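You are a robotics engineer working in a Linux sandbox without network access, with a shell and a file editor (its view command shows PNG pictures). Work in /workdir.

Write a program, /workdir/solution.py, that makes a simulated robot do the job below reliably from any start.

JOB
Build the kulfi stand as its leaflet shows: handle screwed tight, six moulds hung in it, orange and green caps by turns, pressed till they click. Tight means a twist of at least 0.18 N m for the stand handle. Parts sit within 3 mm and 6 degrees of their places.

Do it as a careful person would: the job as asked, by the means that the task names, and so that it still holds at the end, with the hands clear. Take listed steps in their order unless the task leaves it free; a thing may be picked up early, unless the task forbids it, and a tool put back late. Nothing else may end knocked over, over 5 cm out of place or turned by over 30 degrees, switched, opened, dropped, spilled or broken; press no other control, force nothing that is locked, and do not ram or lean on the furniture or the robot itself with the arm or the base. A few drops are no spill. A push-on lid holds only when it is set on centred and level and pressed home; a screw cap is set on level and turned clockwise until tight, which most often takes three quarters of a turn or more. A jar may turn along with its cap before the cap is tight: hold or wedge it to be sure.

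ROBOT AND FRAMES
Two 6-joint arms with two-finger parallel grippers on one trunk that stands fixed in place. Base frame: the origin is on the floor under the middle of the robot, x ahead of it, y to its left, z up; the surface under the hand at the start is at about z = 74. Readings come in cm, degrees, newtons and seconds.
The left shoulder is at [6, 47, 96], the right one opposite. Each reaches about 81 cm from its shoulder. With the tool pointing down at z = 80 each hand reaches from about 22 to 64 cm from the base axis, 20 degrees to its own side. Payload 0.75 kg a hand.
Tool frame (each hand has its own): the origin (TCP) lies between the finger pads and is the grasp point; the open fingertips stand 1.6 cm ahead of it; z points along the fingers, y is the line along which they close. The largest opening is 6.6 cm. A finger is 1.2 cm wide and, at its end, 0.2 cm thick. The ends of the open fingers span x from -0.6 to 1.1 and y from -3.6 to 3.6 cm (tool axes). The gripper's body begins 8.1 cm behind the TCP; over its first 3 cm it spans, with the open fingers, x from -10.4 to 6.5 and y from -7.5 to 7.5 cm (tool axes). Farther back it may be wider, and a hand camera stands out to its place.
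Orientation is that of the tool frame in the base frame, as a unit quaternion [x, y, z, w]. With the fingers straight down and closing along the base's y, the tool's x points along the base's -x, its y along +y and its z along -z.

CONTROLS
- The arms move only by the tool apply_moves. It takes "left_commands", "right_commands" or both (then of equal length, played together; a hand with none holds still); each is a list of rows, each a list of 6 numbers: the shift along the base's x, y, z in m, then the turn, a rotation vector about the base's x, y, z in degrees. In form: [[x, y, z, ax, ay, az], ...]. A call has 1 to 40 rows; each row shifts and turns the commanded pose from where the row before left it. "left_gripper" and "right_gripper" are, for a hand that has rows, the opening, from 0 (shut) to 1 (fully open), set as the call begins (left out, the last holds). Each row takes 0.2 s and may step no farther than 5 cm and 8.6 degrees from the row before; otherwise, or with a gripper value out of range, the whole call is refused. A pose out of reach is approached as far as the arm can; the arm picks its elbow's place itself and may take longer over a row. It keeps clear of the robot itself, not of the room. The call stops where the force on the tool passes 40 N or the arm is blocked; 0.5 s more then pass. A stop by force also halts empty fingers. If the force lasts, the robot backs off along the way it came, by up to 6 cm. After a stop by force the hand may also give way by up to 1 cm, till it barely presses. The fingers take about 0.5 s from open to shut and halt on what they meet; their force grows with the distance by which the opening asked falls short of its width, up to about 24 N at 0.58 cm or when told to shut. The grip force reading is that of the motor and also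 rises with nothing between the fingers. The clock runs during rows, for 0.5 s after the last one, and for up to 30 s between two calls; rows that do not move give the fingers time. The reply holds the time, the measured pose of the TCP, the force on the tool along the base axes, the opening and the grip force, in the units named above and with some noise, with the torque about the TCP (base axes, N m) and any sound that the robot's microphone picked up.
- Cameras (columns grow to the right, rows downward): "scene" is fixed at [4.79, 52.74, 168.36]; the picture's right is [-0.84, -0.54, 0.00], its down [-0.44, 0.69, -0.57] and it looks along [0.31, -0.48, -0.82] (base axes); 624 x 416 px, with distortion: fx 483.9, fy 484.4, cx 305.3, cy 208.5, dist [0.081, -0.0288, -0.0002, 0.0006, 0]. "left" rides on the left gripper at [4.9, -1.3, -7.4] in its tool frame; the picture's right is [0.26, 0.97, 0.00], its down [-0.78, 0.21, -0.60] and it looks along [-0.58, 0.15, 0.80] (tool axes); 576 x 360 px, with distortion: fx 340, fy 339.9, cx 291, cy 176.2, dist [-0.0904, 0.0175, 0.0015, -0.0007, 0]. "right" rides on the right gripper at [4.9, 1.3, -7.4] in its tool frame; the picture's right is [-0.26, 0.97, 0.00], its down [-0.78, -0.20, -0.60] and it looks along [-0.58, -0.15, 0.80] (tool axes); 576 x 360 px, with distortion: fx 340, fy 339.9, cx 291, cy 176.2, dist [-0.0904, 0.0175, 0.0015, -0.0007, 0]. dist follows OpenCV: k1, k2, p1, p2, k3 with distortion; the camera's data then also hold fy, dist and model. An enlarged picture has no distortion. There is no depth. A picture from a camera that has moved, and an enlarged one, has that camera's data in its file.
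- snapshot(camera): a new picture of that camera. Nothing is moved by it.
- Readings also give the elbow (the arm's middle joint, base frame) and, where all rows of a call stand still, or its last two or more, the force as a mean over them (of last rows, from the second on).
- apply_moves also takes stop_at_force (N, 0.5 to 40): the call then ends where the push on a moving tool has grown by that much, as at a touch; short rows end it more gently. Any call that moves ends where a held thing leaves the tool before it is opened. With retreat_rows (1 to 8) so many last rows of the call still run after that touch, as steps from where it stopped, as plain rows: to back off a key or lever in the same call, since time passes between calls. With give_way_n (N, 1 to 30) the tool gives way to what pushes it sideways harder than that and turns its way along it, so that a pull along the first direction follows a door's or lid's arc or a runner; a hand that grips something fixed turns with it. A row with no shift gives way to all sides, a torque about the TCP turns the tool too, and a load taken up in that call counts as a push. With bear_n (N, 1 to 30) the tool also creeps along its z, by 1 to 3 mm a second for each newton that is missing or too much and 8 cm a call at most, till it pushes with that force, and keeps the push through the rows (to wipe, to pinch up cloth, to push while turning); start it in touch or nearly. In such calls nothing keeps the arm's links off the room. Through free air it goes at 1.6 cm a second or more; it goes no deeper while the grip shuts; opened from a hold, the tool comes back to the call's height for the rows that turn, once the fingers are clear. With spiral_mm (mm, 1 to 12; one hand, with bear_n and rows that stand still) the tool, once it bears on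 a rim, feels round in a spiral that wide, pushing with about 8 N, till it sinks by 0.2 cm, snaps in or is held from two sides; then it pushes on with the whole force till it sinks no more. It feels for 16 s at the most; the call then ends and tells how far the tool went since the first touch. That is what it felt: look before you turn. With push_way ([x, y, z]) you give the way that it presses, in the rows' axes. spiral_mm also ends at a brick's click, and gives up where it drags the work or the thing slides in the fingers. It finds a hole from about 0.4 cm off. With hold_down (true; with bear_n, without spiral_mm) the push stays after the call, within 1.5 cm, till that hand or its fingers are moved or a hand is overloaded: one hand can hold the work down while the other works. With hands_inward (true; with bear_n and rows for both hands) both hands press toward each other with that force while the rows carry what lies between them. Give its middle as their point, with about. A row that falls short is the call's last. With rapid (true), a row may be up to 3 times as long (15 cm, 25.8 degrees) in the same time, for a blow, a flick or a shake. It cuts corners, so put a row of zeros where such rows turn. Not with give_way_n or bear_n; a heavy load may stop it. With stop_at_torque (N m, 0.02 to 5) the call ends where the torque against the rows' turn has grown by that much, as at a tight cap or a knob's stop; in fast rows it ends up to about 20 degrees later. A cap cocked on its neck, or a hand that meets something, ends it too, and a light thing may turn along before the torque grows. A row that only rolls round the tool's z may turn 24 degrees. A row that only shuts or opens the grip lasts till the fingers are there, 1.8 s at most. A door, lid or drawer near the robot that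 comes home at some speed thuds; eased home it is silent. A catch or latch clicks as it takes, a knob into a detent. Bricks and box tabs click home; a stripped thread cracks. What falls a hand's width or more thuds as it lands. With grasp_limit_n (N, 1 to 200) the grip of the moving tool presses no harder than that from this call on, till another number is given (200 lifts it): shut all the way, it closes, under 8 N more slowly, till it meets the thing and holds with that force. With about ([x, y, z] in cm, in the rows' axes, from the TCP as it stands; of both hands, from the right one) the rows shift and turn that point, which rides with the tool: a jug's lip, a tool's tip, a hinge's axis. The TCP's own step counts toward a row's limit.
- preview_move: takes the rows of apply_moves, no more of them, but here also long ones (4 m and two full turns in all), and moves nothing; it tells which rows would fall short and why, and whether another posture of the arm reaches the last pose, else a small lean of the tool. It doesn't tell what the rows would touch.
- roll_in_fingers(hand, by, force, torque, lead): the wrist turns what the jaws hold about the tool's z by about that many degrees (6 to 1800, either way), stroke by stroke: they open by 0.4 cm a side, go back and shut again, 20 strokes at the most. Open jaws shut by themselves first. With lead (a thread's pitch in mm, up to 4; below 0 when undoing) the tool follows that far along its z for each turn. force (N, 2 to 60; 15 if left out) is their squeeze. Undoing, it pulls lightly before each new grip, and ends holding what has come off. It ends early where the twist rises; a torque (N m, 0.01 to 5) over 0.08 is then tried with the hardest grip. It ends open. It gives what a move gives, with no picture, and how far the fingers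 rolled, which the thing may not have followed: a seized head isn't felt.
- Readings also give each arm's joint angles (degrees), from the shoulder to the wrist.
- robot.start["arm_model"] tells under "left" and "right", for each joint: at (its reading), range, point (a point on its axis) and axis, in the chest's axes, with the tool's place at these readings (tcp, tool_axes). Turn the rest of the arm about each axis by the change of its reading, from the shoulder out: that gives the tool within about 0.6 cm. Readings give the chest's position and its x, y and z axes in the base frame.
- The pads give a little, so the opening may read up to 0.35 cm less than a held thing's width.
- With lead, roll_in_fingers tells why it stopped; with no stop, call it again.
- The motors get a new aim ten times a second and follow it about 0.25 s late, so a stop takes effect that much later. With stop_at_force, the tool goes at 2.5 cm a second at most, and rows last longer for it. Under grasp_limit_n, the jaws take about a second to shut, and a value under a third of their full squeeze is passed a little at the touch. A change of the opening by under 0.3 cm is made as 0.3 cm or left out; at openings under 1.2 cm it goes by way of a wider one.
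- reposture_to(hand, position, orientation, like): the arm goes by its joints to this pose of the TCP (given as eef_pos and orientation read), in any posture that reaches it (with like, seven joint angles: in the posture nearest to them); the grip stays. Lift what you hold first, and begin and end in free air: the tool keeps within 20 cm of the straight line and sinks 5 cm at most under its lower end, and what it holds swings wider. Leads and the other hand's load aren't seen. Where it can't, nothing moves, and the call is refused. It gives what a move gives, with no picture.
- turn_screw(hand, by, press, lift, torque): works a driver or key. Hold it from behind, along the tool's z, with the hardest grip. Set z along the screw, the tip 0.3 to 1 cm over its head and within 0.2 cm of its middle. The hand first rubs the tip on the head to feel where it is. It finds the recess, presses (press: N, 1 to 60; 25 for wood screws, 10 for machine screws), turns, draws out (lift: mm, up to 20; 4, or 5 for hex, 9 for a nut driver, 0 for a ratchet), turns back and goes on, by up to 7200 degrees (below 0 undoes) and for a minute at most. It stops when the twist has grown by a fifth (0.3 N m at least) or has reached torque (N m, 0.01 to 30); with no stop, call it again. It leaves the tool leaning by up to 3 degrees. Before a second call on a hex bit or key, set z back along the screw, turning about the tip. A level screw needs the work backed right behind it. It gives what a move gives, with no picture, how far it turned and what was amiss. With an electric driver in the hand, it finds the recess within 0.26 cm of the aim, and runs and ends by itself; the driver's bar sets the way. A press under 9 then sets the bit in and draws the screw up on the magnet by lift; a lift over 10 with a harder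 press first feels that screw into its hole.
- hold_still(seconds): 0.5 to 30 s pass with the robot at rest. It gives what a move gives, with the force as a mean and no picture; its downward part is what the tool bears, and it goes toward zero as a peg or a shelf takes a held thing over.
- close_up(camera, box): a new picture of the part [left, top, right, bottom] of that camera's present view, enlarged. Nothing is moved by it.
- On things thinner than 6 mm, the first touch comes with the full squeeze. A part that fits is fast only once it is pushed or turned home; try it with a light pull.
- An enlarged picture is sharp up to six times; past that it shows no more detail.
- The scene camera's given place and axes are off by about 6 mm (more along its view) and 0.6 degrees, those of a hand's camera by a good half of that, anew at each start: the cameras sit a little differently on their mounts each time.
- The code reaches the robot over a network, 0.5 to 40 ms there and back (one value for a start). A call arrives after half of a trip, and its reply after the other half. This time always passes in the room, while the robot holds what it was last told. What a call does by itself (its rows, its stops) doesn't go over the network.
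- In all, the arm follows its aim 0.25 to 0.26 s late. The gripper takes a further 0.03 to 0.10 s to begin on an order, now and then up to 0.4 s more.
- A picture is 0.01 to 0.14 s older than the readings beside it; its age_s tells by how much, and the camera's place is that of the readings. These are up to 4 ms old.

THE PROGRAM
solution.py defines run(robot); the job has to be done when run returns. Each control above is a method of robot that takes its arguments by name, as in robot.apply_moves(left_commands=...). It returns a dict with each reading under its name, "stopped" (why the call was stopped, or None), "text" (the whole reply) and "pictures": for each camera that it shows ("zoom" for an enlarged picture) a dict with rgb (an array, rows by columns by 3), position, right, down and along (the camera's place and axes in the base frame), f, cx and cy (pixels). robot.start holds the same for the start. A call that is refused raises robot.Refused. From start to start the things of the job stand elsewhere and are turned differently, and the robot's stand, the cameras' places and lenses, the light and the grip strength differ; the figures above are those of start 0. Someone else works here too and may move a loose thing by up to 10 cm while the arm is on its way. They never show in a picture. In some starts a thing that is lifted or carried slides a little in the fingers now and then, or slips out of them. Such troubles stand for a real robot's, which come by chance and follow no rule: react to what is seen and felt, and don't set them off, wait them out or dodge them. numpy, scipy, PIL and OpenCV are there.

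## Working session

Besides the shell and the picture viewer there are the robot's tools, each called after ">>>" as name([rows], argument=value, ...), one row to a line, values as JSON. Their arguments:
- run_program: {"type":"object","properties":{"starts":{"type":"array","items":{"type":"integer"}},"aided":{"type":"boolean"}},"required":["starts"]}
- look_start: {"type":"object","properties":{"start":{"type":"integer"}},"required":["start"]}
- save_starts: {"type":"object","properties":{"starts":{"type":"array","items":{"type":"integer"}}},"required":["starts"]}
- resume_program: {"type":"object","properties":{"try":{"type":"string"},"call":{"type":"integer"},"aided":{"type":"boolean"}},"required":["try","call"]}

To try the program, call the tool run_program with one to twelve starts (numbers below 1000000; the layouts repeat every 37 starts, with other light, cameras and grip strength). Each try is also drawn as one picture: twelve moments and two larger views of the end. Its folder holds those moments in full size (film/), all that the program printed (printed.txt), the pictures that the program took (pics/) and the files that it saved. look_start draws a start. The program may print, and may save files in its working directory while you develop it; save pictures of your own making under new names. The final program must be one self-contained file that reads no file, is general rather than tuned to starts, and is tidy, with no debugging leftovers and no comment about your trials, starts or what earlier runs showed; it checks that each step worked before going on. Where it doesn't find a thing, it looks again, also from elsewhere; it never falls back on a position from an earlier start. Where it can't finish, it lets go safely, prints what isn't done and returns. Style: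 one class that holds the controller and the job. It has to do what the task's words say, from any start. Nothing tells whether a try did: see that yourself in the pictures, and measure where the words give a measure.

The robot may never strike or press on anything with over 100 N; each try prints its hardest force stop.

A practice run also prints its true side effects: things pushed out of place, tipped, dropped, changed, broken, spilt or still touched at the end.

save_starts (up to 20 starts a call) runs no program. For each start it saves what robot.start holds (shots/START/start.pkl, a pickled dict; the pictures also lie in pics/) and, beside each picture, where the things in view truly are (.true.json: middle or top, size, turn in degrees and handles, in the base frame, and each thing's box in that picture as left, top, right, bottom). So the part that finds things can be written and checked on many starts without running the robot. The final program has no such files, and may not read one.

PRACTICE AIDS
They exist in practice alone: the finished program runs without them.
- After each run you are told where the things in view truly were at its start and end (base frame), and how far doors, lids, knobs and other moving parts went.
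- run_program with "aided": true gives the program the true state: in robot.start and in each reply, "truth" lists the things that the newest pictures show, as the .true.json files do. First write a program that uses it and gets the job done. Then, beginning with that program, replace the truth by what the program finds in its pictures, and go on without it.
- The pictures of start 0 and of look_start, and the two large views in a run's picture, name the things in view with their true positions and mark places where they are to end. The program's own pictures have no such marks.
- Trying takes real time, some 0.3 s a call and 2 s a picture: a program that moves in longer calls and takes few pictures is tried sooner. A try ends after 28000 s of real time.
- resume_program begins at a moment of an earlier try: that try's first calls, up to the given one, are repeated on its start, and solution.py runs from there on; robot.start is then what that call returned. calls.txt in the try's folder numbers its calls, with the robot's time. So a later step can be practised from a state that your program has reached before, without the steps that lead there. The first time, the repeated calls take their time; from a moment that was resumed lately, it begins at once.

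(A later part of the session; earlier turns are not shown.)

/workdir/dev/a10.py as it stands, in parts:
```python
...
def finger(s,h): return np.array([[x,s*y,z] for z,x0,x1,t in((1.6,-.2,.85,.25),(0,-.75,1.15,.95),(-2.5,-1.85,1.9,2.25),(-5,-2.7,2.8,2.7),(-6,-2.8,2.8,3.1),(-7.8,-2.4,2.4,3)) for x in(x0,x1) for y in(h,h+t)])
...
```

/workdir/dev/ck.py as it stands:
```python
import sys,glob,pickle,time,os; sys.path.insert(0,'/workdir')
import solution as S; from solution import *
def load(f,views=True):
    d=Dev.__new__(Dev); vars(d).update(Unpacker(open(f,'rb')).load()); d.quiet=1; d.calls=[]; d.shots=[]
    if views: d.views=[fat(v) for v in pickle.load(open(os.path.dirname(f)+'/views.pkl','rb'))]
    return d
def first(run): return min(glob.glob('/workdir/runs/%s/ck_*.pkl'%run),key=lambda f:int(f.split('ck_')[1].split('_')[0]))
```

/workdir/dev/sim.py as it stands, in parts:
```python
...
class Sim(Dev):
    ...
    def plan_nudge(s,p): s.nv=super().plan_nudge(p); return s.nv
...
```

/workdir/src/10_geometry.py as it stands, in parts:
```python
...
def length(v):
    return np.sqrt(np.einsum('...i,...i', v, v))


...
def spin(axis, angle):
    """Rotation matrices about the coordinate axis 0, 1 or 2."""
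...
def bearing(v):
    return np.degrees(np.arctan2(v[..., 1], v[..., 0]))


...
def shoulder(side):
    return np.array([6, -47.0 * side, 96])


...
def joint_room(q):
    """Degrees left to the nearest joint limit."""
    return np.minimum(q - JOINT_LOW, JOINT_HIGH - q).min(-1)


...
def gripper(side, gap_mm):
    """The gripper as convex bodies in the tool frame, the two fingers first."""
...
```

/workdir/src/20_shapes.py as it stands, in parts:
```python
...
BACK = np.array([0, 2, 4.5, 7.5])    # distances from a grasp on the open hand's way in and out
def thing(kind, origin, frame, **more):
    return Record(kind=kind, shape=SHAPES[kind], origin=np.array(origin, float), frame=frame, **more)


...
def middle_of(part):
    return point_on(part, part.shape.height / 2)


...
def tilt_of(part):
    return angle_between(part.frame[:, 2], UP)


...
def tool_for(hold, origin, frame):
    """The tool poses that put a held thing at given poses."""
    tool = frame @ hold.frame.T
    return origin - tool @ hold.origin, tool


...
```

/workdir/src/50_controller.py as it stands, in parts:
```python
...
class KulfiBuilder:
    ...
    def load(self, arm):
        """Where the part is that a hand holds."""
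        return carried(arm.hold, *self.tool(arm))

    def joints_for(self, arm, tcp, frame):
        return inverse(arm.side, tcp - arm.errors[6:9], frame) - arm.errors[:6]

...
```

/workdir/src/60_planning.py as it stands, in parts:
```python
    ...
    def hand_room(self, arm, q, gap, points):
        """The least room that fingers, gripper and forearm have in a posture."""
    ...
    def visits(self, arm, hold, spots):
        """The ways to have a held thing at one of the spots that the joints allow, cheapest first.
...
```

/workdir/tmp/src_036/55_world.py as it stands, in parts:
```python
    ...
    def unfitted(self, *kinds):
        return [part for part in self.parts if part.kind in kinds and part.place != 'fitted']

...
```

```bash
cd /workdir && cat src/70_job.py src/90_run.py
```

```text
    # ------------------------------------------------------------ the stand

    def rod_tip(self):
        return top_of(self.part_named('foot'))

    def rod_goal(self, kind):
        """A part's seat on the rod; its way there starts high enough for the rod to show beneath it."""
        seat = point_on(self.part_named('foot'), ROD_SEATS[kind])
        hover = self.rod_tip()[2] - seat[2] + 2.2 + 0.6 * SHAPES[kind].profile[:, 0].max()
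        return thing(kind, seat, np.eye(3), way=np.outer(np.linspace(1, hover, 4), UP))

    def fit_at(self, part, origin, yaw=0.0):
        part.origin, part.frame, part.place = origin, spin(2, yaw), 'fitted'

    def shift_stand(self, shift, angle=0.0):
        pivot, rotation = self.rod_tip(), spin(2, angle)
        for part in self.fitted(*PARTS):
            part.origin, part.frame = pivot + shift + rotation @ (part.origin - pivot), rotation @ part.frame

    def measure_stand(self, views, shift=0.25, yaws=(0,), places=()):
        """Moves all that is fitted to where the views show the stand, near where it was or at one of the places.

        False if they don't show it.
        """
        foot, *riders = self.fitted(*PARTS)
        blockers = self.blockers(foot, *riders) + bodies_of(self.load(arm) for arm in self.arms if arm.held)
        riders = [seen_from(part, foot.origin, foot.frame) for part in riders]
        spread = np.diag([shift, shift, 0.25, 0.3, 0.3, 9 * shift])
        fits = [(fit(thing('foot', place, spin(2, yaw) @ foot.frame), views, spread, blockers, riders), abs(yaw))
                for place, yaw in product([foot.origin, *places], yaws if self.fitted('disc') else (0,))]
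        found = max(fits, key=lambda pair: pair[0].support - 0.0003 * pair[1])[0]
        if found.support < 0.36 or found.evidence < 80:
            return False
        self.shift_stand(top_of(found) - top_of(foot), turn_of(found.frame @ foot.frame.T)[2])
        return True

    def view_stand(self, count=2):
        """Looks at the whole stand from several sides, and around it if it has been moved. Gives the views, or none."""
        for distances in ((28, 35), (36, 42), (28, 35)):
            views = self.look_at(self.rod_tip() - 2 * UP, 11, count, distances, (35, 50, 62))
            if self.measure_stand(views, 0.8, (0, 20, -20)):
                return views
            self.search_stand()
        return []

    def search_stand(self):
        """Finds the stand anew near where it was."""
        foot, key = self.part_named('foot'), self.fitted('foot', 'disc')[-1]
        views = self.look_at(key.origin, 30, 4, (36, 42), (10, 25, 40))
        level = key.origin[2] - (BOARD_TOP if key.kind == 'disc' else TABLE)
        guesses = search([key.kind], key.origin, 12, views, rise=level)[:3] if views else []
        places = [np.r_[guess.origin[:2], foot.origin[2]] for _, guess in guesses]
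        self.measure_stand(views, 0.6, range(-180, 180, 20), places)

    def sight(self, arm, point):
        """Measures where the stand is below the held part, in pictures of both that the other hand takes.

        False if the stand doesn't show where it is thought to be.
        """
        load = self.load(arm)
        views = self.look_at((point + load.origin) / 2, length(point - load.origin) / 2 + 4.5, 2, (26, 33, 42),
                             (55, 64, 72), [self.other(arm)]) or [self.picture(arm)]
        disagreement = middle_of(load) - middle_of(self.measure_hold(arm, views, (0.25, 0.25, 0.25)))
        seen = self.measure_stand(views)
        self.shift_stand(disagreement * seen)
        arm.hold.origin += disagreement @ self.tool(arm)[1]
        return seen

    def sinks_over(self, arm, tip):
        """Lowers the held part over a tip. True if it is seen to go down, and a cap to stay level."""
        if (not self.settle_at(arm, *self.placing_pose(arm, tip + 0.4 * UP, UP), arm.hold.origin, 0.12)
                or self.lower(arm, tip - 1.1 * UP, UP, 0.3) > 0.68 or not self.still_holds(arm)):
            return False
        hold = arm.hold
        load = self.measure_hold(arm, [self.picture(arm)])
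        arm.hold = hold
        return load.origin[2] < tip[2] - 0.35 and (tilt_of(load) < 4 or load.kind not in CAPS)

    def slip_over(self, arm, base):
        """Gets the held part onto the top of the rod or of a mould, taking aim anew till that enters it."""
        hover, hold = self.load(arm).origin, arm.hold
        for shifts in PECKS:
            if not self.sight(arm, top_of(base)):
                break
            for tip in top_of(base) + shifts:
                if self.sinks_over(arm, tip):
                    return True
                self.glide(arm, *self.placing_pose(arm, tip + 3 * UP, UP), settle=1)
                if not self.still_holds(arm):
                    return False
                self.measure_hold(arm, [self.picture(arm)])
                if not arm.sure or angle_between(arm.hold.frame[:, 2], hold.frame[:, 2]) > 12:
                    return False
            self.glide(arm, *self.placing_pose(arm, hover, UP), settle=1)
        return False

    # ------------------------------------------------------------ the steps of the leaflet

    def choose_site(self, foot):
        """The straight way on the table to the best site for the foot, and the loose parts that lie in that way.

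        Where the right arm won't reach all moulds, there has to be room to hand caps over in front of the robot.
        """
        loose, radius = self.others(foot)[1:], foot.shape.profile[0, 0]
        sites, _ = self.free_sites(radius + 0.3, self.obstacles(foot, *loose))
        ways = np.linspace(foot.origin * [1, 1, 0] + TABLE * UP, sites, 30)
        gaps = np.array([KDTree(skin_of(part)[:, :2]).query(ways[..., :2])[0] for part in loose]) - radius
        in_way = (gaps.min(1) < np.minimum(gaps[:, 0] - 0.1, 0.7)) | (gaps[:, -1] < 1.5)
        rims = ways[:, :, None] + (radius - 0.3) * heading(np.arange(0, 360, 15.0))
        left, right = (length((sites - shoulder(arm.side))[:, :2]) for arm in self.arms)
        handover = np.maximum(14 - length(sites[:, :2] - [self.table_edge.origin[0] + 3.5, 0]), 0) * (right > 56)
        cost = (0.1 * np.maximum(left, right) + 1.5 * np.maximum(np.minimum(left, right) - 54, 0) + 0.6 * handover
                + (self.ground(rims) > TABLE).any(2).sum(0) * 5
                + np.where(in_way, 1.5, 0.1 * np.maximum(4.5 - gaps[:, -1], 0) ** 2).sum(0))
        return ways[:, cost.argmin()], [part for part, blocks in zip(loose, in_way[:, cost.argmin()]) if blocks]

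    def plan_slide(self, foot, way):
        """The cheapest grasp on the rod with which an arm follows a way, and that arm's turn along it; or None."""
        points, options = self.obstacles(foot), []
        spot = thing('foot', foot.origin, np.eye(3), way=UP[None], misses=foot.misses)
        for arm, (hold, cost) in product(self.arms, holds_for('foot')):
            sights = bearing(way - shoulder(arm.side))
            for visit in self.visits(arm, hold, [spot]):
                visit.turns = spin(2, sights - sights[0])
                qs = self.joints_for(arm, *tool_for(hold, way, visit.turns @ visit.frame @ hold.frame))
                visit.cost, visit.laden = visit.cost + cost + np.maximum(2 - joint_room(qs).min() / 7, 0) ** 2, qs[::3]
                if joint_room(qs).min() > 1 and abs(np.diff(qs, axis=0)).max() < 15:
                    options.append(visit)
        return self.best_visit(sorted(options, key=lambda each: each.cost), points)

    def place_foot(self):
        """Slides the foot, which is too heavy to lift at arm's length, to where both hands reach it well."""
        foot = self.part_named('foot')
        for _ in range(6):
            self.free_hands()
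            if not self.locate(foot):
                return False
            way, in_way = self.choose_site(foot)
            if in_way:
                area = np.concatenate([circle(place, UP, 9, 24)[0] for place in way[::3]] + [way])
                if not self.put_aside(in_way[0], area):
                    return False
            elif length(way[-1] - way[0]) < 2 and foot.place == 'confirmed':
                self.fit_at(foot, foot.origin)
                return True
            else:
                visit = length(way[-1] - way[0]) >= 2 and self.plan_slide(foot, way)
                if visit and self.grip(foot, visit):
                    self.note_hold(visit.arm, foot)
                    tcp, frame = self.tool(visit.arm)
                    places = way + visit.turns @ (tcp - foot.origin * [1, 1, 0] - TABLE * UP) + 0.1 * UP
                    self.follow(visit.arm, self.joints_for(visit.arm, places, visit.turns @ frame), settle=1,
                                touching=True)
                    self.release(visit.arm, visit.opening)
                foot.misses += 1
                self.confirm(foot)
        return False

    def thread(self, kind):
        """Puts the sleeve, the disc or the handle on the rod."""
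        part = self.part_named(kind)
        if part.place != 'hand' and self.locate(part) and self.nested(part) and self.check_seat(part):
            return True
        visit = self.deliver([part], [self.rod_goal(kind)])
        if not visit:
            return False
        arm = visit.arm
        if self.slip_over(arm, self.part_named('foot')):
            start = self.load(arm).origin
            way = start[2] - self.rod_goal(kind).origin[2]
            for sunk in np.linspace(0, way, int(way / 1.2) + 2)[1:] if kind != 'handle' else ():
                if self.lower(arm, start - sunk * UP, UP) > 0.5:
                    break
            self.release(arm, visit.opening)
        return not arm.held and self.check_seat(part)

    def check_seat(self, part):
        """Looks whether a part sits in its place on the rod; the handle may still stand on top of its thread."""
        views, goal = self.view_stand(), self.rod_goal(part.kind)
        spread = np.diag([0.1, 0.1, 0.4, 1, 1, 6])
        guesses = [thing(part.kind, nest, spin(2, yaw))
                   for nest, yaw in product(self.nests(part.kind), (0, 20, 40) if part.kind == 'disc' else (0,))]
        found = max((fit(guess, views, spread, self.blockers(guess, part)) for guess in guesses), key=lambda f: f.support)
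        above = found.origin[2] - goal.origin[2]
        if found.support * tint_of(found, views, self.blockers(found, part)) < 0.3 or not self.nested(found):
            part.place = 'lost'
        elif above < (THREAD + 0.35 if part.kind == 'handle' else 0.35):
            self.fit_at(part, goal.origin + above * UP * (part.kind == 'handle'), bearing(found.frame[:, 0]))
        else:
            self.move_to(part, found)
            part.place = 'confirmed'
        return part.place == 'fitted'

    def roll(self, arm, to, sink=0.0, **options):
        """Turns the wrist to an angle, counted clockwise from above, while the hand sinks by so much."""
        tcp, frame = self.tool(arm, arm.aim)
        lowered = self.joints_for(arm, tcp - sink * UP, frame)
        if sink:
            self.command(arm, [arm.aim, lowered])
        return self.command(arm, [arm.aim, np.r_[arm.aim[:5], arm.side * to]], 2.8, settle=2, **options)

    def tighten(self, arm):
        """Turns the gripped handle on slowly, pressing the stand to the table. Gives the greatest twist felt."""
        twist = 0.0
        for sink in (0.4, 0.3, 0, 0.3, 0, 0.3, 0, 0):
            self.roll(arm, arm.side * arm.aim[5] + 3, sink)
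            twist = max(twist, arm.torque[2])
            if twist > 2 * TIGHT:
                break
        return twist

    def screw_handle(self):
        """Screws the handle down, stroke by stroke, till it is tight and sits on the disc's hub."""
        handle = self.part_named('handle')
        spot = thing('handle', handle.origin, np.eye(3), way=UP[None], misses=handle.misses)
        visits = [visit for arm in self.arms for visit in self.visits(arm, hold_of('handle', 7.15, 0.6, 0, 0), [spot])
                  if arm.side * visit.empty[0, 5] < -130]
        visit = self.best_visit(sorted(visits, key=lambda each: each.cost), self.obstacles(handle))
        twist = 0.0
        if visit and self.grip(handle, visit):
            arm = visit.arm
            for _ in range(10):
                if not self.roll(arm, STROKE, 0.13, stop_at_torque=0.15) or arm.torque[2] > 0.12:
                    twist = self.tighten(arm)
                if twist > 1.5 * TIGHT:
                    break
                self.set_grip(arm, visit.opening)
                self.roll(arm, -STROKE)
                self.set_grip(arm, 0, settle=1)
            self.set_grip(arm, visit.opening)
            self.withdraw(arm)
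        handle.misses += 1
        self.tight = (self.check_seat(handle) and twist > 1.5 * TIGHT
                      and handle.origin[2] < self.rod_goal('handle').origin[2] + 0.3)
        return self.tight

    def disc_holes(self):
        return self.holes()[len(RACK_HOLES):]

    def note_hung(self):
        """Counts the moulds that are seen to hang in the disc as fitted."""
        for mould, hole in product(self.unfitted('mould'), self.disc_holes()):
            def hangs():
                return length((hole - point_on(mould, HANG)) * [1, 1, 0.7]) < 0.7 and tilt_of(mould) < 7

            near = mould.place != 'hand' and length(hole - point_on(mould, HANG)) < 2
            if near and (mould.place == 'doubtful' or not hangs()):
                self.confirm(mould)
            if mould.place in ('loose', 'confirmed') and hangs():
                self.fit_at(mould, hole - HANG * UP)

    def hang_mould(self):
        """Hangs one more mould in the disc: lying ones first, wherever they get; then the far holes are filled."""
        before = len(self.fitted('mould'))
        self.note_hung()
        moulds = self.unfitted('mould')
        holes = sorted((hole for hole in self.free_holes() if length(self.disc_holes() - hole).min() < 1),
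                       key=lambda hole: -length(hole - self.rack.origin))
        lying = [mould for mould in moulds if tilt_of(mould) > 45 or mould.place == 'hand']
        standing = [mould for mould in moulds if tilt_of(mould) <= 45]
        hung = self.fitted('mould') if self.failures % 2 else []
        for parts, goals in ((lying, holes), (standing, holes[:1]), (standing, holes[1:]), (hung, holes[:1])):
            arm = parts and goals and self.fetch(parts, self.hole_spots(goals))
            if arm:
                visit = self.bring(arm, self.hole_spots(goals))
                if visit and (self.measure_stand([self.picture(arm)])
                              or self.sight(arm, point_on(visit.spot, HANG))):
                    hole = min(self.disc_holes(), key=lambda each: length(each - visit.spot.origin))
                    self.put(arm, self.hole_spots([hole])[0], visit.opening)
                break
        self.note_hung()
        return len(self.fitted('mould')) > before

    def press_home(self, arm, seat):
        """Presses a cap down ever harder till it clicks, or till the fingers slide on it."""
        seat = np.r_[self.load(arm).origin[:2], seat[2]]
        for push in np.arange(0, 30, 2.5):
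            if ('snap' in self.heard or arm.force[2] > HARDEST_PRESS
                    or self.lower(arm, seat - 0.3 * UP, UP, push=push) < -0.2):
                break
        self.lower(arm, seat + 0.1 * UP, UP)
        return 'snap' in self.heard

    def press_from_above(self, arm, cap, seat):
        """Presses a cap that lies level on its mould with the tips of the shut fingers."""
        if not self.remeasure(cap, [self.picture(arm)], 2.5) or length(cap.origin - seat) > 0.6 or tilt_of(cap) > 6:
            return False
        frame = self.tool(arm)[1]
        arm.hold = thing(cap.kind, FINGERTIP - cap.shape.height * UP @ frame, frame.T)
        self.set_grip(arm, 0)
        if self.settle_at(arm, *self.placing_pose(arm, seat + UP, UP)):
            self.press_home(arm, seat)
        self.withdraw(arm)
        return 'snap' in self.heard

    def cap_mould(self):
        """Presses a cap on one more mould, in the colour that its place in the ring asks for."""
        caps = self.fitted(*CAPS)
        bare = [mould for mould in self.fitted('mould') if all(length((cap.origin - mould.origin)[:2]) > 3 for cap in caps)]
        mould = max(bare, key=lambda each: length(each.origin - self.cap_board.origin))
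        kinds = CAPS
        if caps:
            steps = angle_between(*((each.origin - self.rod_tip()) * [1, 1, 0] for each in (mould, caps[0]))) / 60
            kinds = [CAPS[(CAPS.index(caps[0].kind) + round(steps)) % 2]]
        seat = top_of(mould) - CAP_DEPTH * UP
        goal = thing(kinds[0], seat, np.eye(3), way=np.outer([1.5, 4], UP), push=HARDEST_PRESS, misses=self.failures)
        visit = self.deliver(self.unfitted(*kinds), [goal])
        if not visit:
            return False
        arm, cap = visit.arm, visit.arm.held
        self.heard = ''
        if not self.slip_over(arm, mould):
            return False
        seat = top_of(mould) - CAP_DEPTH * UP
        clicked = self.press_home(arm, seat)
        self.release(arm, visit.opening)
        if clicked or self.press_from_above(arm, cap, seat):
            self.fit_at(cap, seat)
        else:
            cap.place = 'doubtful'
        return cap.place == 'fitted'

    # ------------------------------------------------------------ the whole job

    def steps_left(self):
        """What is still to be done, in the leaflet's order: its description, its parts and the step that does it."""
        steps = [('stand the foot in reach', self.unfitted('foot'), self.place_foot)]
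        steps += [(f'put the {kind} on the rod', self.unfitted(kind), partial(self.thread, kind)) for kind in ROD_SEATS]
        steps += [('screw the handle tight', [] if self.tight else [self.part_named('handle')], self.screw_handle),
                  ('hang the moulds', self.unfitted('mould'), self.hang_mould),
                  ('press the caps on', self.unfitted(*CAPS), self.cap_mould)]
        return [Record(words=words, parts=parts, do=do) for words, parts, do in steps if parts]

    def inspect(self):
        """Looks the finished stand over. A cap that doesn't show in its place counts as lost."""
        views = self.view_stand(3)
        for cap in self.fitted(*CAPS) if views else ():
            found = self.rate(cap, views, cap)
            if found.rating < 0.7 or length(found.origin - cap.origin) > 0.5:
                cap.place = 'lost'
        return bool(views) and not self.steps_left()

    def assemble(self):
        """Does one step after the other, and tries again where one fails. True once the stand is seen to be right."""
        for _ in range(60):
            steps = self.steps_left()
            if not steps and self.inspect():
                return True
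            self.failures = 0 if steps and steps[0].do() else self.failures + 1
            if self.failures == 9:
                break
            if self.failures and self.fitted('foot'):
                self.view_stand()
            if self.failures in (2, 4, 6):
                self.free_hands()
        self.free_hands()
        return False

    def build(self):
        self.survey()
        self.calibrate()
        self.take_stock()
        for part in self.parts:
            self.locate(part)
        done = self.assemble()
        for arm in self.arms:
            self.travel(arm, HOME)
        if done:
            print('The kulfi stand is built.')
        else:
            print('Not done:', ', '.join(step.words for step in self.steps_left()) or 'check the finished stand')


def run(robot):
    KulfiBuilder(robot).build()
```

```bash
cd /workdir && cat dev/sim.py s && cat dev/full.py dev/harness.py dev/build.py
```

```text
"""kinematic dry run of the whole job from a checkpoint: python3 sim.py SEED START..."""
from ck import *
class Sim(Dev):
    def say(s,*a):
        if s.verbose: print('%.0f'%(time.process_time()-s.c0)+' '*s.depth,*[brief(x) for x in a],flush=True)
    def follow(s,arm,path,*a,**kw):
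        if time.process_time()-s.c0>250: raise RuntimeError('cpu')
        arm.q=arm.aim=np.array(path[-1]); arm.astray=False; return True
    def reposture(s,*a): return True
    def set_grip(s,arm,gap,**kw):
        arm.grip=gap; arm.gap=min(gap,6.6) if gap else s.width; return True
    def grip(s,part,visit):
        s.width=width_of(visit.hold)-.15; ok=super().grip(part,visit)
        s.log.append('%s%s%s'%(part.kind[0],'%.0f'%visit.cost if visit.cost>3 else '','~' if abs(visit.hold.frame[1,2])>.1 else '')+visit.arm.name[0].upper()+'!'*(not ok)); return ok
    def bring(s,arm,goals):
        v=super().bring(arm,goals); s.log[-1]+='?' if not v else '%.0f'%(v.cost-getattr(v.spot,'cost',0)) if v.cost-getattr(v.spot,'cost',0)>3 else ''; return v
    def picture(s,arm,zoom=None):
        tcp,frame=s.tool(arm); return Record(eye=tcp+frame@lens_place(arm.side),rgb=None)
    def remeasure(s,*a): return 1.5
    def confirm(s,p): p.place='confirmed'
    def measure_hold(s,arm,*a): return s.load(arm)
    def measure_stand(s,*a): return True
    def view_stand(s,*a): return [1]
    def inspect(s): return True
    def release(s,arm,o):
        p=arm.held; r=super().release(arm,o)
        if p.kind!='foot' and not s.nested(p): k=skin_of(p); p.origin=p.origin+(s.ground(k)-k[:,2]).max()*UP
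        return r
    def check_seat(s,p):
        s.fit_at(p,s.rod_goal(p.kind).origin,s.chance.random()*60); return True
    def plan_nudge(s,p): s.nv=super().plan_nudge(p); return s.nv
    def nudge(s,p):
        ok=super().nudge(p)
        if ok:
            w=s.nv.spot.way[-1]; s.log.append('N'+s.nv.arm.name[0].upper())
            if tilt_of(p)<45 or abs(unit(w)@p.frame[:,2])>.5: p.origin=p.origin+w
            elif p.kind!='mould': p.origin=p.origin+w/2
            else: a=point_on(p,-4); R=spin(2,7.5*np.sign(np.cross(p.frame[:,2],w)[2])); p.origin,p.frame=a+R@(p.origin-a),R@p.frame
        return ok
    def screw_handle(s): s.tight=True; return True
    def press_home(s,arm,seat): s.lower(arm,seat,UP); s.heard='snap'; return True
RUN={0:'028',1:'025',2:'028',3:'028',5:'028',27:'025'}
def world(n,seed=0,verbose=False):
    runs=[RUN[n]] if n in RUN else sorted({f.split('/')[3][:3] for f in glob.glob('/workdir/runs/*_start%d/ck_*stand.pkl'%n)})
    d=load(first('%s_start%d'%(runs[-1],n)),False); d.__class__=Sim; d.verbose=verbose; d.quiet=0; d.depth=0; d.log=[]; d.failures=0; d.said=''
    d.chance=np.random.default_rng(seed); d.c0=time.process_time()
    for v in d.lenses.values(): fat(v)
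    return d
def play(d,n):
    try: ok=d.assemble()
    except RuntimeError as e: ok=str(e)
    f=d.part_named('foot').origin
    print(n,'OK' if ok is True else 'FAIL',f[:2].round(),[int(length((f-shoulder(k))[:2])) for k in(-1,1)],'%.0fs'%(time.process_time()-d.c0),' '.join(d.log[:40]),flush=True)
if __name__=='__main__':
    for n in map(int,sys.argv[2:]): play(world(n,int(sys.argv[1]),bool(os.environ.get('V'))),n)
#!/bin/bash
# s SEED START...: offline dry runs, two at a time
cd /workdir/dev; export OMP_NUM_THREADS=1 OPENBLAS_NUM_THREADS=1; seed=$1; shift
printf '%s\n' "$@" | xargs -P2 -I{} sh -c "python3 sim.py $seed {} 2>&1 | tail -${N:-3}"
def short(t): return '%s %s tilt%s z%s'%(t.get('name'),t['centre'],t['tilt'],t.get('foot_top_z'))
def verdict(d):
    T={}
    for v in d.shots[-4:]:
        for t in v.truth:
            if 'centre' in t: T[t['name'],tuple(np.round(np.array(t['centre'])/1.0)) if 'cap' in t['name'] or 'mould' in t['name'] else 0]=t
    if not T: return 'unaided'
    T=list(T.values()); get=lambda k:[t for t in T if k in t['name']]
    if not get('foot'): return 'no foot'
    c=np.array(get('foot')[0]['centre']); z=get('foot')[0]['foot_top_z'][0]; out=[]
    for k,h,r in (('sleeve',1.2,0),('disc',7,0),('handle',9,0),('mould',1.8,6.2),(' cap',9.2,6.2)):
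        ok=[t for t in get(k) if abs(length((t['centre']-c)[:2])-r)<.3 and abs(t['foot_top_z'][0]-z-h)<.15 and t['tilt']<4]
        out.append('%s%d'%(k.strip()[0],len(ok)))
    return ' '.join(out)+' '+''.join(t['name'][0] for t in sorted(ok,key=lambda t:bearing(t['centre']-c)))
class Full(Dev):
    def locate(s,p):
        ok=super().locate(p); s.lost=getattr(s,'lost',0)+(not ok)
        if s.lost>1: raise RuntimeError('lost for good: '+p.kind)
        return ok
    def steps_left(s):
        steps=super().steps_left()
        if s.n>s.last_ck+3 and not any(a.held for a in s.arms): s.last_ck=s.n; s.checkpoint(steps[0].words.split()[0 if 'rod' not in steps[0].words else 2] if steps else 'end'); s.save()
        return steps
    def lower(s,arm,*a,**kw):
        r=KulfiBuilder.lower(s,arm,*a,**kw); s.say('lower',a[0],kw.get('push',''),'=',r,'F',arm.force); return r
    def take_stock(s):
        super().take_stock(); s.say('stock',' '.join('%s:%s'%(p.kind,p.place) for p in s.parts if p.place!='loose'))
def experiment(d):
    d.__class__=Full; d.last_ck=0
    if d.restore():
        d.say('assemble =',d.assemble()); [d.travel(a,HOME) for a in d.arms]
    else: d.build()
    d.say('VERDICT',verdict(d))
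import pickle,time,traceback,os,glob,sys
np.set_printoptions(precision=2,suppress=True,linewidth=200)
def slim(v): return Record(**{k:(cv2.imencode('.png',x)[1] if k=='rgb' and x.ndim==3 else x) for k,x in vars(v).items() if k not in('lab','features','maps','free')})
def fat(v): v.rgb=cv2.imdecode(v.rgb,cv2.IMREAD_COLOR); return v
class Packer(pickle.Pickler):
    def persistent_id(s,o):
        for k,v in SHAPES.items():
            if o is v: return k
class Unpacker(pickle.Unpickler):
    def persistent_load(s,k): return SHAPES[k]
def brief(x):
    if isinstance(x,Record):
        if hasattr(x,'take'): return 'plan(%.2f %s -> %s)'%(x.cost,brief(x.take),brief(x.put))
        if hasattr(x,'laden'): return 'visit(%s lean%.0f tilt%.0f az%.0f c%.2f o%.1f)'%(x.arm.name,angle_between(x.hold.frame[:,2],-UP)*np.sign(x.hold.frame[0,2]),angle_between(x.frame[:,2],-UP),bearing(x.frame[:,0]),x.cost,x.opening)
        if hasattr(x,'side') and hasattr(x,'aim'): return x.name
        if hasattr(x,'rgb'): return 'pic%d'%getattr(x,'n',0)
        if hasattr(x,'kind'): return '%s%s t%.1f'%(x.kind,middle_of(x),tilt_of(x))+''.join(' %s%.2f'%(k[0],getattr(x,k)) for k in('support','rating','doubt') if hasattr(x,k))
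    if isinstance(x,(list,tuple)): return '['+', '.join(map(brief,x[:2]))+(' ..%d'%len(x) if len(x)>2 else '')+']'
    if isinstance(x,np.ndarray): return str(x) if x.size<=6 else '*'
    return '%.2f'%x if isinstance(x,float) else str(x)
class Dev(KulfiBuilder):
    failures=0; limit=2000; rates=[]
    def __init__(s,robot):
        s.calls=[]; s.shots=[]; s.t0=time.time(); s.n=0; s.now=robot.start['time_s']; s.depth=0; s.quiet=0; s.latest=[]
        super().__init__(robot)
    def call(s,control,**kw):
        r=super().call(control,**kw); s.n+=1; s.now=r.get('time_s',s.now)
        s.calls.append(dict(n=s.n,control=control,kw={k:v for k,v in kw.items() if 'commands' not in k},reply={k:v for k,v in r.items() if k not in('pictures','truth')},aims=[a.aim.copy() for a in s.arms],qs=[a.q.copy() for a in s.arms]))
        if r.get('truth') and r.get('pictures'): s.latest=r['truth']
        if control=='preview_move':
            if 'fall short' in r['text']: s.say('PREVIEW',r['text'][:200])
            return r
        if 'out of reach' in r['text']: s.say('SHORT',[l for l in r['text'].split('\n') if 'out of reach' in l][0])
        if r.get('stopped'): s.say('STOPPED',control,r['stopped'])
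        if control=='reposture_to' and s.n>10: s.say('resync',kw['hand'])
        if s.n>s.limit or time.process_time()>1100: raise RuntimeError('too many calls or cpu')
        ex=[l for l in r['text'].split('\n') if l.strip() and l.split(':')[0] not in r and control not in('snapshot','close_up') and 'allow' not in l and not l.startswith('Moved')]
        if ex: s.say('TEXT',control,ex)
        if r.get('heard'): s.say('HEARD',r['heard'])
        return r
    def say(s,*a): print('[%d %.0fs]'%(s.n,s.now)+' '*s.depth,*[brief(x) for x in a],flush=True)
    def tru(s,p):
        T=[t for t in s.latest if 'centre' in t and p.kind in t['name']]
        return min(T,key=lambda t:length(middle_of(p)-t['centre'])) if T else dict(centre=[np.nan]*3,tilt=np.nan,yaw=np.nan)
    def off(s,p): t=s.tru(p); return 'off%s tilt%s'%(middle_of(p)-t['centre'],t['tilt'])
    def picture(s,arm,zoom=None):
        v=super().picture(arm,zoom); v.n=s.n; v.truth=s.latest
        w=slim(v); w.model=[(p.kind,p.origin.copy(),p.frame.copy(),p.place) for p in s.parts]+[(a.held.kind,*[getattr(carried(a.hold,*s.tool(a)),k) for k in('origin','frame')],'held') for a in s.arms if a.held]
        s.shots.append(w); return v
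    def rate(s,guess,views,replaces=None):
        f=KulfiBuilder.rate(s,guess,views,replaces); T=[t for v in views for t in getattr(v,'truth',[]) if 'centre' in t and f.kind in t['name']]
        e=min([middle_of(f)-t['centre'] for t in T],key=length,default=np.full(3,99.))
        if f.rating>.3: s.rates.append((s.n,f.kind,tilt_of(f),f.support,f.rating,f.evidence,len(views),sys._getframe(1).f_code.co_name,e,None,f.doubt))
        if not s.quiet: s.say('rate',f,'n%d'%f.evidence,e)
        return f
    def checkpoint(s,name):
        state={k:v for k,v in vars(s).items() if k not in('robot','calls','shots','views','reply','t0','lenses')}
        state['lenses']={k:slim(v) for k,v in s.lenses.items()}
        if not os.path.exists('views.pkl'): pickle.dump([slim(v) for v in s.views],open('views.pkl','wb'))
        Packer(open('ck_%d_%s.pkl'%(s.n,name),'wb')).dump(state); s.say('CHECKPOINT',name)
    def restore(s):
        if s.now<5: return None
        best=[]
        for f in glob.glob('/workdir/runs/*/ck_*.pkl'):
            if os.path.dirname(f)==os.getcwd(): continue
            try: st=Unpacker(open(f,'rb')).load()
            except Exception: continue
            best.append((abs(st['now']-s.now)+sum(abs(a.q-b.q).sum() for a,b in zip(st['arms'],s.arms))-1e-9*os.path.getmtime(f),f))
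        f=min(best)[1]; vars(s).update(Unpacker(open(f,'rb')).load()); s.views=[fat(v) for v in pickle.load(open(os.path.dirname(f)+'/views.pkl','rb'))]
        for v in s.lenses.values(): fat(v)
        s.note(s.robot.start); s.depth=0; s.say('RESTORED',f); return f.split('_')[-1][:-4]
    def save(s):
        pickle.dump(dict(rates=s.rates,calls=s.calls,shots=s.shots,errors=[a.errors for a in s.arms],scenery=s.scenery,start={k:v for k,v in s.robot.start.items() if k!='pictures'}),open('log.pkl','wb'))
def traced(name,enter=False):
    def method(s,*a,**kw):
        if enter and not s.quiet: s.say('>',name,*a)
        s.depth+=enter; s.quiet+=name in QUIET
        try: r=getattr(KulfiBuilder,name)(s,*a,**kw)
        finally: s.depth-=enter; s.quiet-=name in QUIET
        if not s.quiet and not(name in FAILS and r): s.say(name,*([] if enter or name in BARE else a),'=',r,*([s.off(r)] if isinstance(r,Record) and hasattr(r,'support') and hasattr(r,'kind') else []))
        return r
    if hasattr(KulfiBuilder,name): setattr(Dev,name,method)
QUIET=('take_stock','candidates','plan_move','plan_clearing'); FAILS=('suits','travel','glide','settle_at','still_holds'); BARE=('plan_clearing','plan_move','measure_stand','sight','rate','measure_hold','plan_transfer','lift','bring','choose_site','plan_slide','candidates','search_for','look_at','confirm','slip_over','check_seat','grip','press_home','press_from_above','sinks_over','suits')
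for n in ('search_stand','measure_hold','plan_transfer','lift','bring','sight','confirm','look_at','release','measure_stand','slip_over','search_for','tighten','grip','check_seat','plan_nudge','plan_slide','choose_site','press_home','press_from_above','sinks_over','inspect')+FAILS+QUIET: traced(n)
for n in ('take','fetch','set_down','put','nudge','put_aside','place_foot','thread','screw_handle','hang_mould','cap_mould'): traced(n,True)
def run(robot):
    d=Dev(robot)
    try: experiment(d)
    except Exception: print("\n".join(traceback.format_exc().split("\n")[-14:]))
    d.say('real %.0f s, cpu %.0f s'%(time.time()-d.t0,time.process_time())); d.save(); print('\n'*3000)
_fit=fit
def fit(*a,**kw):
    f=_fit(*a,**kw)
    if sys._getframe(1).f_code.co_name=='measure_stand' and f.kind!='mould': print('      stand fit s%.2f n%d views%d'%(f.support,f.evidence,len(a[1])))
    return f
import sys,glob
src=''.join(open(f).read() for f in sorted(glob.glob('/workdir/src/[0-8]*.py')))
if len(sys.argv)>1: src+='\n\n'+open('/workdir/dev/harness.py').read()+''.join(open(f).read() for f in sys.argv[1:])
else: src+=open('/workdir/src/90_run.py').read()
compile(src,'solution.py','exec'); open('/workdir/solution.py','w').write(src)
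```

```bash
cd /workdir && python3 dev/build.py dev/full.py && V=1 N=1000 ./s 0 16 > tmp/s16.txt; grep -n "nudge\|hang_mould\|plan_clearing" tmp/s16.txt | cut -c1-220 | head -60; tail -1 tmp/s16.txt; cat dev/ck.py; ls runs/036_start16 | head -40
```

```text
53:6 > hang_mould
76:31 hang_mould = True
77:31 > hang_mould
103:43 hang_mould = True
104:43 > hang_mould
119:43 hang_mould = True
120:43 > hang_mould
135:50 hang_mould = True
136:50 > hang_mould
151:50 hang_mould = True
152:50 > hang_mould
156:50 hang_mould = False
157:50 > hang_mould
160:51   plan_clearing = None
161:51   > nudge mould[64.78  4.09 75.79] t76.8
162:51    plan_nudge mould[64.78  4.09 75.79] t76.8 = None
163:51   nudge = False
176:55 hang_mould = False
177:55 > hang_mould
180:56   plan_clearing = None
181:56   > nudge mould[64.78  4.09 75.79] t76.8
182:56    plan_nudge mould[64.78  4.09 75.79] t76.8 = None
183:56   nudge = False
185:56 hang_mould = False
186:56 > hang_mould
189:57   plan_clearing = None
190:57   > nudge mould[64.78  4.09 75.79] t76.8
191:57    plan_nudge mould[64.78  4.09 75.79] t76.8 = None
192:57   nudge = False
205:60 hang_mould = False
206:60 > hang_mould
209:60   plan_clearing = None
210:60   > nudge mould[64.78  4.09 75.79] t76.8
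211:61    plan_nudge mould[64.78  4.09 75.79] t76.8 = None
212:61   nudge = False
214:61 hang_mould = False
215:61 > hang_mould
218:61   plan_clearing = None
219:61   > nudge mould[64.78  4.09 75.79] t76.8
220:61    plan_nudge mould[64.78  4.09 75.79] t76.8 = None
221:61   nudge = False
234:63 hang_mould = False
235:63 > hang_mould
238:64   plan_clearing = None
239:64   > nudge mould[64.78  4.09 75.79] t76.8
240:64    plan_nudge mould[64.78  4.09 75.79] t76.8 = None
241:64   nudge = False
243:64 hang_mould = False
244:64 > hang_mould
247:65   plan_clearing = None
248:65   > nudge mould[64.78  4.09 75.79] t76.8
249:65    plan_nudge mould[64.78  4.09 75.79] t76.8 = None
250:65   nudge = False
263:67 hang_mould = False
264:67 > hang_mould
267:68   plan_clearing = None
268:68   > nudge mould[64.78  4.09 75.79] t76.8
269:68    plan_nudge mould[64.78  4.09 75.79] t76.8 = None
270:68   nudge = False
272:68 hang_mould = False
16 FAIL [38. -8.] [63, 50] 68s fR sL dR hL mL mR mL mR mL mL mL mR mL mL mL
import sys,glob,pickle,time,os; sys.path.insert(0,'/workdir')
import solution as S; from solution import *
def load(f,views=True):
    d=Dev.__new__(Dev); vars(d).update(Unpacker(open(f,'rb')).load()); d.quiet=1; d.calls=[]; d.shots=[]
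    if views: d.views=[fat(v) for v in pickle.load(open(os.path.dirname(f)+'/views.pkl','rb'))]
    return d
def first(run): return min(glob.glob('/workdir/runs/%s/ck_*.pkl'%run),key=lambda f:int(f.split('ck_')[1].split('_')[0]))
calls.txt
ck_1005_hang.pkl
ck_1035_hang.pkl
ck_1074_hang.pkl
ck_1121_hang.pkl
ck_1161_hang.pkl
ck_1199_hang.pkl
ck_1227_hang.pkl
ck_1276_hang.pkl
ck_1315_hang.pkl
ck_1355_hang.pkl
ck_1398_hang.pkl
ck_1436_hang.pkl
ck_1474_hang.pkl
ck_1512_hang.pkl
ck_1550_hang.pkl
ck_1592_hang.pkl
ck_1635_hang.pkl
ck_291_stand.pkl
ck_322_sleeve.pkl
ck_420_disc.pkl
ck_530_handle.pkl
ck_563_handle.pkl
ck_699_screw.pkl
ck_766_hang.pkl
ck_867_hang.pkl
ck_937_hang.pkl
ck_967_hang.pkl
film
film.png
log.pkl
pics
printed.txt
solution.py
views.pkl
```

```bash
cd /workdir && cat > dev/t32.py <<'EOF'
from sim import *
n=int(sys.argv[1]); f=glob.glob('/workdir/runs/036_start%d/ck_%s_*.pkl'%(n,sys.argv[2]))[0]
d=load(f,False); d.__class__=Sim; d.verbose=False; d.quiet=0; d.depth=0; d.log=[]; d.failures=int(sys.argv[3]); d.said=''; d.c0=0
for p in d.parts: print(p.kind,p.place,middle_of(p),'%.0f'%tilt_of(p),'%.0f'%bearing(p.frame[:,2]))
part=[p for p in d.unfitted('mould') if tilt_of(p)>45][0]
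print('reach',[length((middle_of(part)-shoulder(k))[:2]) for k in (-1,1)], 'leaflet',d.leaflet[0].corners.round(1))
v0=d.visits; b0=d.best_visit
def bv(visits,points,limit=np.inf):
    print('visits',len(visits)); 
    for v in visits[:12]:
        print(v.arm.name,'%.1f'%v.cost,v.spot.origin,v.spot.way[-1],[round(d.hand_room(v.arm,q,0.74,points),2) for q in [*v.empty,*v.laden]])
    return b0(visits,points,limit)
d.best_visit=bv
seen=[]
def vs(arm,hold,spots):
    if not seen: seen.append(1); [print('spot',s.origin,s.way[-1],s.cost) for s in spots]
    return v0(arm,hold,spots)
d.visits=vs
print(d.plan_nudge(part))
EOF
cd dev && python3 t32.py 16 1035 1 | cut -c1-200
```

```text
foot fitted [38.61 -7.93 79.03] 0 0
disc fitted [38.61 -7.93 81.93] 0 0
orange cap loose [ 45.77 -33.32  75.68] 3 -148
orange cap loose [ 37.29 -24.04  75.73] 4 -119
orange cap loose [ 38.54 -33.37  75.69] 1 -136
green cap loose [ 43.79 -40.55  75.7 ] 2 179
green cap loose [ 45.73 -25.51  75.65] 2 -159
green cap loose [ 35.77 -43.42  75.69] 1 86
handle fitted [38.61 -7.93 87.19] 0 0
sleeve fitted [38.61 -7.93 78.03] 0 0
mould fitted [ 41.79 -13.26  80.01] 0 0
mould fitted [32.41 -8.03 80.01] 0 0
mould fitted [35.43 -2.61 80.01] 0 0
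mould loose [64.78  4.09 75.79] 77 -101
mould fitted [44.81 -7.84 80.01] 0 0
mould fitted [ 35.59 -13.35  80.01] 0 0
reach [np.float64(72.77516320509514), np.float64(77.87650723072824)] leaflet [[ 91.4 -24.7  97.4]
 [ 98.3 -24.2  93.4]
 [ 88.6  17.   97.4]
 [ 95.5  17.5  93.4]
 [ 77.9 -25.6  74. ]
 [ 84.8 -25.1  70. ]
 [ 75.   16.1  74. ]
 [ 81.9  16.6  70. ]]
spot [64.34  1.91 78.72] [-0.59 -2.94  0.  ] -22.351471118636482
spot [63.52  1.36 78.72] [ 2.94 -0.59  0.  ] -14.70613595445014
spot [64.89  1.09 78.72] [-2.94  0.59  0.  ] 3.725062058702889
spot [64.26  1.53 78.72] [-0.59 -2.94  0.  ] -22.351471118636482
spot [63.44  0.98 78.72] [ 2.94 -0.59  0.  ] -14.70613595445014
spot [64.81  0.7  78.72] [-2.94  0.59  0.  ] 3.725062058702889
spot [64.55  2.96 78.47] [-0.59 -2.94  0.  ] -22.351471118636482
spot [63.73  2.41 78.47] [ 2.94 -0.59  0.  ] -14.70613595445014
spot [65.1   2.14 78.47] [-2.94  0.59  0.  ] 3.725062058702889
visits 0
None
```

View /workdir/runs/036_start16/film.png

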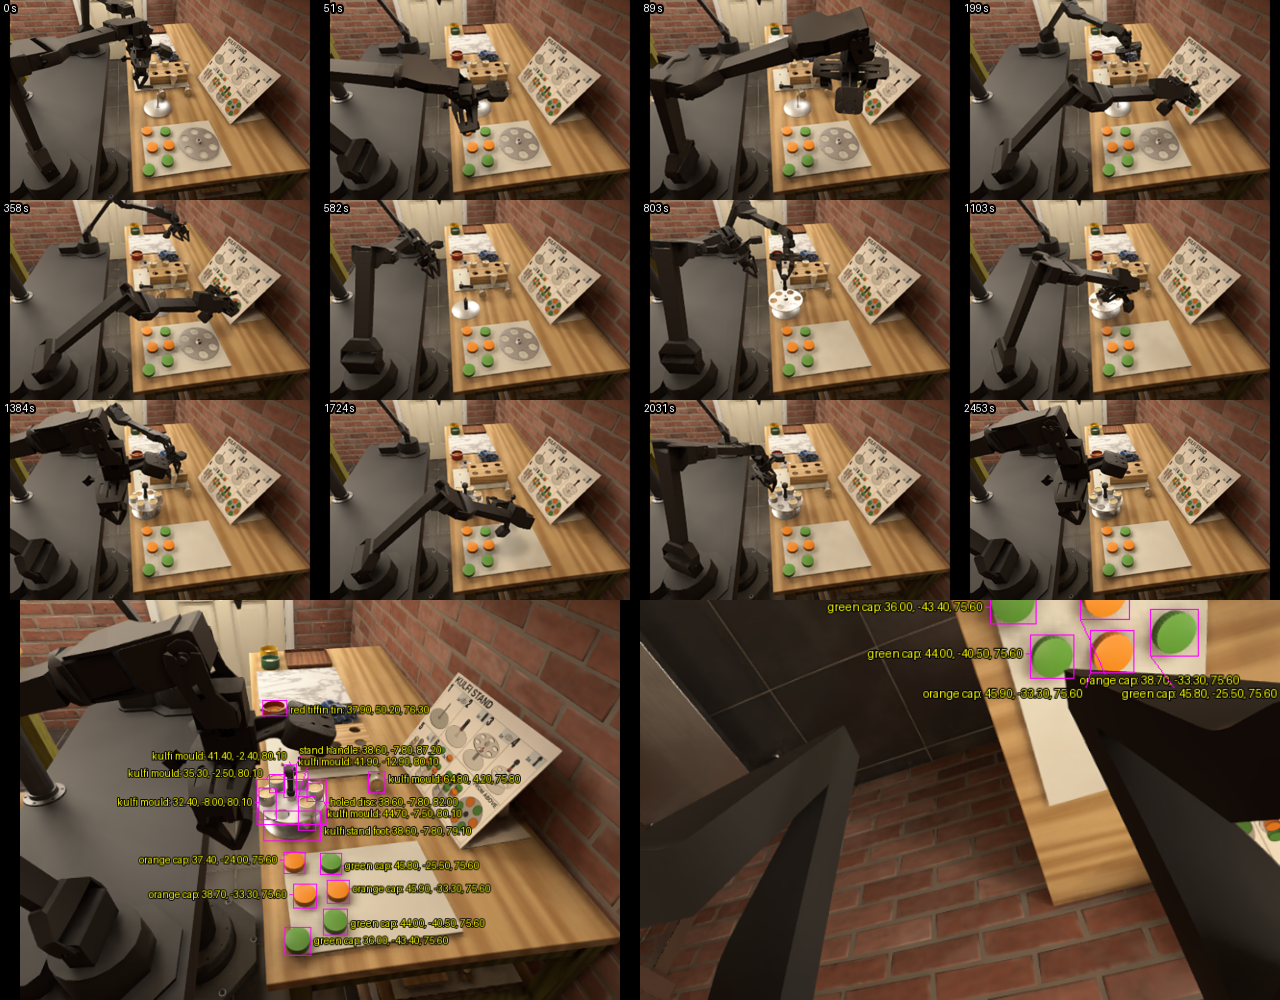

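```bash
cd /workdir/dev && cat > t33.py <<'EOF'
from sim import *
d=load('/workdir/runs/036_start16/ck_1035_hang.pkl',False); arm=d.left; print(arm.errors[:9])
st=pickle.load(open('/workdir/shots/16/start.pkl','rb')); print([j['range'] for j in st['arm_model']['left']['joints']] if 'joints' in st['arm_model']['left'] else st['arm_model']['left'])
corners = np.concatenate([finger.corners for finger in gripper(1, 0)[:2]])
for p in ([65.1,2.14,78.47],[65.4,4,77.5],[65.8,6,76.7]):
  for lean in (45,50,55,60,65,70,75):
    best=[(-99,),(-99,)]
    for roll in range(0,360,45):
        fr=(spin(1,180-lean)@spin(2,roll)).T; hold=thing('fingertip',corners[(corners@fr[:,2]).argmin()],fr)
        tcps,tools=tool_for(hold,np.array(p),spin(2,np.arange(0,360,15.)))
        qs=d.joints_for(arm,tcps[:,None]-BACK[:,None]*tools[:,None,:,2],tools[:,None])
        for i,r in enumerate((joint_room(qs)[:,0],joint_room(qs).min(1))):
            k=r.argmax()
            if r[k]>best[i][0]: best[i]=(r[k].round(1),qs[k,0].round(),qs[k,-1].round())
    print(p,lean,best[0][:2],best[1])
EOF
python3 t33.py | sed 's/np.float64//g; s/array//g'
```

```text
[ 0.18  0.01 -0.16  0.04 -1.78  1.73 -0.65  0.08  0.04]
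{'at': [53.46, 24.14, 0.0, 69.05, -0.15, 87.58, 53.42], 'range': [[-175.0, 175.0], [-104.0, 70.0], [0.0, 0.0], [2.0, 178.0], [-175.0, 175.0], [-105.0, 126.0], [-175.0, 175.0]], 'point': [[6.0, 47.0, -4.8], [6.0, 47.0, 0.0], [6.0, 47.0, 0.0], [16.54, 32.78, 24.94], [28.43, 16.73, 23.83], [34.38, 8.71, 23.27], [34.31, 8.84, 12.8]], 'axis': [[0.0, 0.0, -1.0], [0.8034, 0.5954, 0.0], [0.0, 0.0, 0.0], [0.8034, 0.5954, 0.0], [-0.5945, 0.8022, 0.0557], [0.8035, 0.5953, 0.0026], [0.006, -0.0124, 0.9999]], 'slides': [False, False, False, False, False, False, False], 'tcp': [34.26, 8.96, 3.3], 'tool_axes': [[-1.0, 0.0, 0.0052], [0.0, 0.9999, 0.0124], [-0.0052, 0.0124, -0.9999]]}
[65.1, 2.14, 78.47] 45 ((-2.3), ([ 38.,  72.,  30., -11.,  36., -77.])) ((-2.3), ([ 38.,  72.,  30., -11.,  36., -77.]), ([ 39.,  50.,  63., -17.,  25., -70.]))
[65.1, 2.14, 78.47] 50 ((1.8), ([ 39.,  68.,  41., -17.,  25., -70.])) ((1.8), ([ 39.,  68.,  41., -17.,  25., -70.]), ([ 39.,  48.,  70., -31.,  16., -55.]))
[65.1, 2.14, 78.47] 55 ((3.3), ([ 35.,  66.,  46.,  32.,  17., -83.])) ((-1.1), ([ 43.,  70.,  38., -51.,  32., -28.]), ([ 46.,  52.,  68., -69.,  29.,  -5.]))
[65.1, 2.14, 78.47] 60 ((0.3), ([ 43.,  69.,  43., -67.,  28., 122.])) ((0.3), ([ 43.,  69.,  43., -67.,  28., 122.]), ([ 47.,  51.,  72., -88.,  29., 148.]))
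[65.1, 2.14, 78.47] 65 ((-0.0), ([ 44.,  69.,  46., -84.,  28.,  94.])) ((-0.0), ([ 44.,  69.,  46., -84.,  28.,  94.]), ([  48.,   53.,   74., -103.,   32.,  119.]))
[65.1, 2.14, 78.47] 70 ((-0.5), ([  44.,   70.,   48., -100.,   30.,  111.])) ((-0.5), ([  44.,   70.,   48., -100.,   30.,  111.]), ([  48.,   54.,   76., -116.,   37.,  131.]))
[65.1, 2.14, 78.47] 75 ((-10.7), ([ 36.,  78.,  35., 131.,  13., -45.])) ((-12.5), ([ 41.,  82.,  26., -93.,  27.,   9.]), ([  45.,   60.,   68., -123.,   37.,   45.]))
[65.4, 4, 77.5] 45 ((0.8), ([  37.,   68.,   38.,  -10.,   31., -168.])) ((0.8), ([  37.,   68.,   38.,  -10.,   31., -168.]), ([  38.,   49.,   67.,  -16.,   22., -161.]))
[65.4, 4, 77.5] 50 ((3.6), ([ 37.,  66.,  47., -17.,  21., -71.])) ((2.5), ([ 33.,  67.,  44.,  24.,  24., -77.]), ([ 32.,  48.,  72.,  42.,  17., -96.]))
[65.4, 4, 77.5] 55 ((2.8), ([32., 65., 49., 44., 17., -7.])) ((1.3), ([ 41.,  68.,  44., -55.,  28., 111.]), ([ 44.,  50.,  71., -74.,  26., 134.]))
[65.4, 4, 77.5] 60 ((2.1), ([ 42.,  67.,  49., -74.,  26., 130.])) ((2.1), ([ 42.,  67.,  49., -74.,  26., 130.]), ([ 45.,  51.,  76., -95.,  28., 155.]))
[65.4, 4, 77.5] 65 ((1.5), ([ 42.,  68.,  51., -92.,  27., 103.])) ((1.5), ([ 42.,  68.,  51., -92.,  27., 103.]), ([  46.,   52.,   78., -110.,   32.,  125.]))
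[65.4, 4, 77.5] 70 ((0.8), ([  43.,   68.,   53., -108.,   29.,  119.])) ((-0.8), ([  27.,   70.,   50.,  101.,   33., -117.]), ([  23.,   55.,   76.,  113.,   40., -135.]))
[65.4, 4, 77.5] 75 ((-9.2), ([  39.,   79.,   35., -106.,   26.,   22.])) ((-9.2), ([  39.,   79.,   35., -106.,   26.,   22.]), ([  43.,   60.,   71., -129.,   37.,   51.]))
[65.8, 6, 76.7] 45 ((2.9), ([ 35.,  66.,  44.,  -9.,  27., -80.])) ((2.9), ([ 35.,  66.,  44.,  -9.,  27., -80.]), ([ 35.,  48.,  70., -13.,  19., -75.]))
[65.8, 6, 76.7] 50 ((4.5), ([ 35.,  65.,  49., -14.,  19.,  16.])) ((3.2), ([31., 66., 47., 32., 23.,  4.]), ([ 29.,  48.,  73.,  52.,  17., -18.]))
[65.8, 6, 76.7] 55 ((3.2), ([ 39.,  66.,  50., -60.,  25., 116.])) ((3.2), ([ 39.,  66.,  50., -60.,  25., 116.]), ([ 42.,  49.,  75., -81.,  24., 140.]))
[65.8, 6, 76.7] 60 ((3.6), ([ 40.,  66.,  54., -82.,  23., 138.])) ((3.6), ([ 40.,  66.,  54., -82.,  23., 138.]), ([  43.,   50.,   79., -103.,   27.,  162.]))
[65.8, 6, 76.7] 65 ((2.9), ([  41.,   66.,   56., -101.,   25.,  112.])) ((2.9), ([  41.,   66.,   56., -101.,   25.,  112.]), ([  44.,   51.,   81., -117.,   32.,  132.]))
[65.8, 6, 76.7] 70 ((2.0), ([  41.,   67.,   58., -116.,   29.,  127.])) ((-0.7), ([  25.,   70.,   52.,  102.,   35., -119.]), ([  20.,   56.,   77.,  112.,   42., -136.]))
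[65.8, 6, 76.7] 75 ((-7.1), ([  38.,   76.,   41., -116.,   26.,   33.])) ((-9.6), ([ 29.,  79.,  36., 102.,  33., -25.]), ([ 24.,  61.,  70., 120.,  42., -49.]))
```

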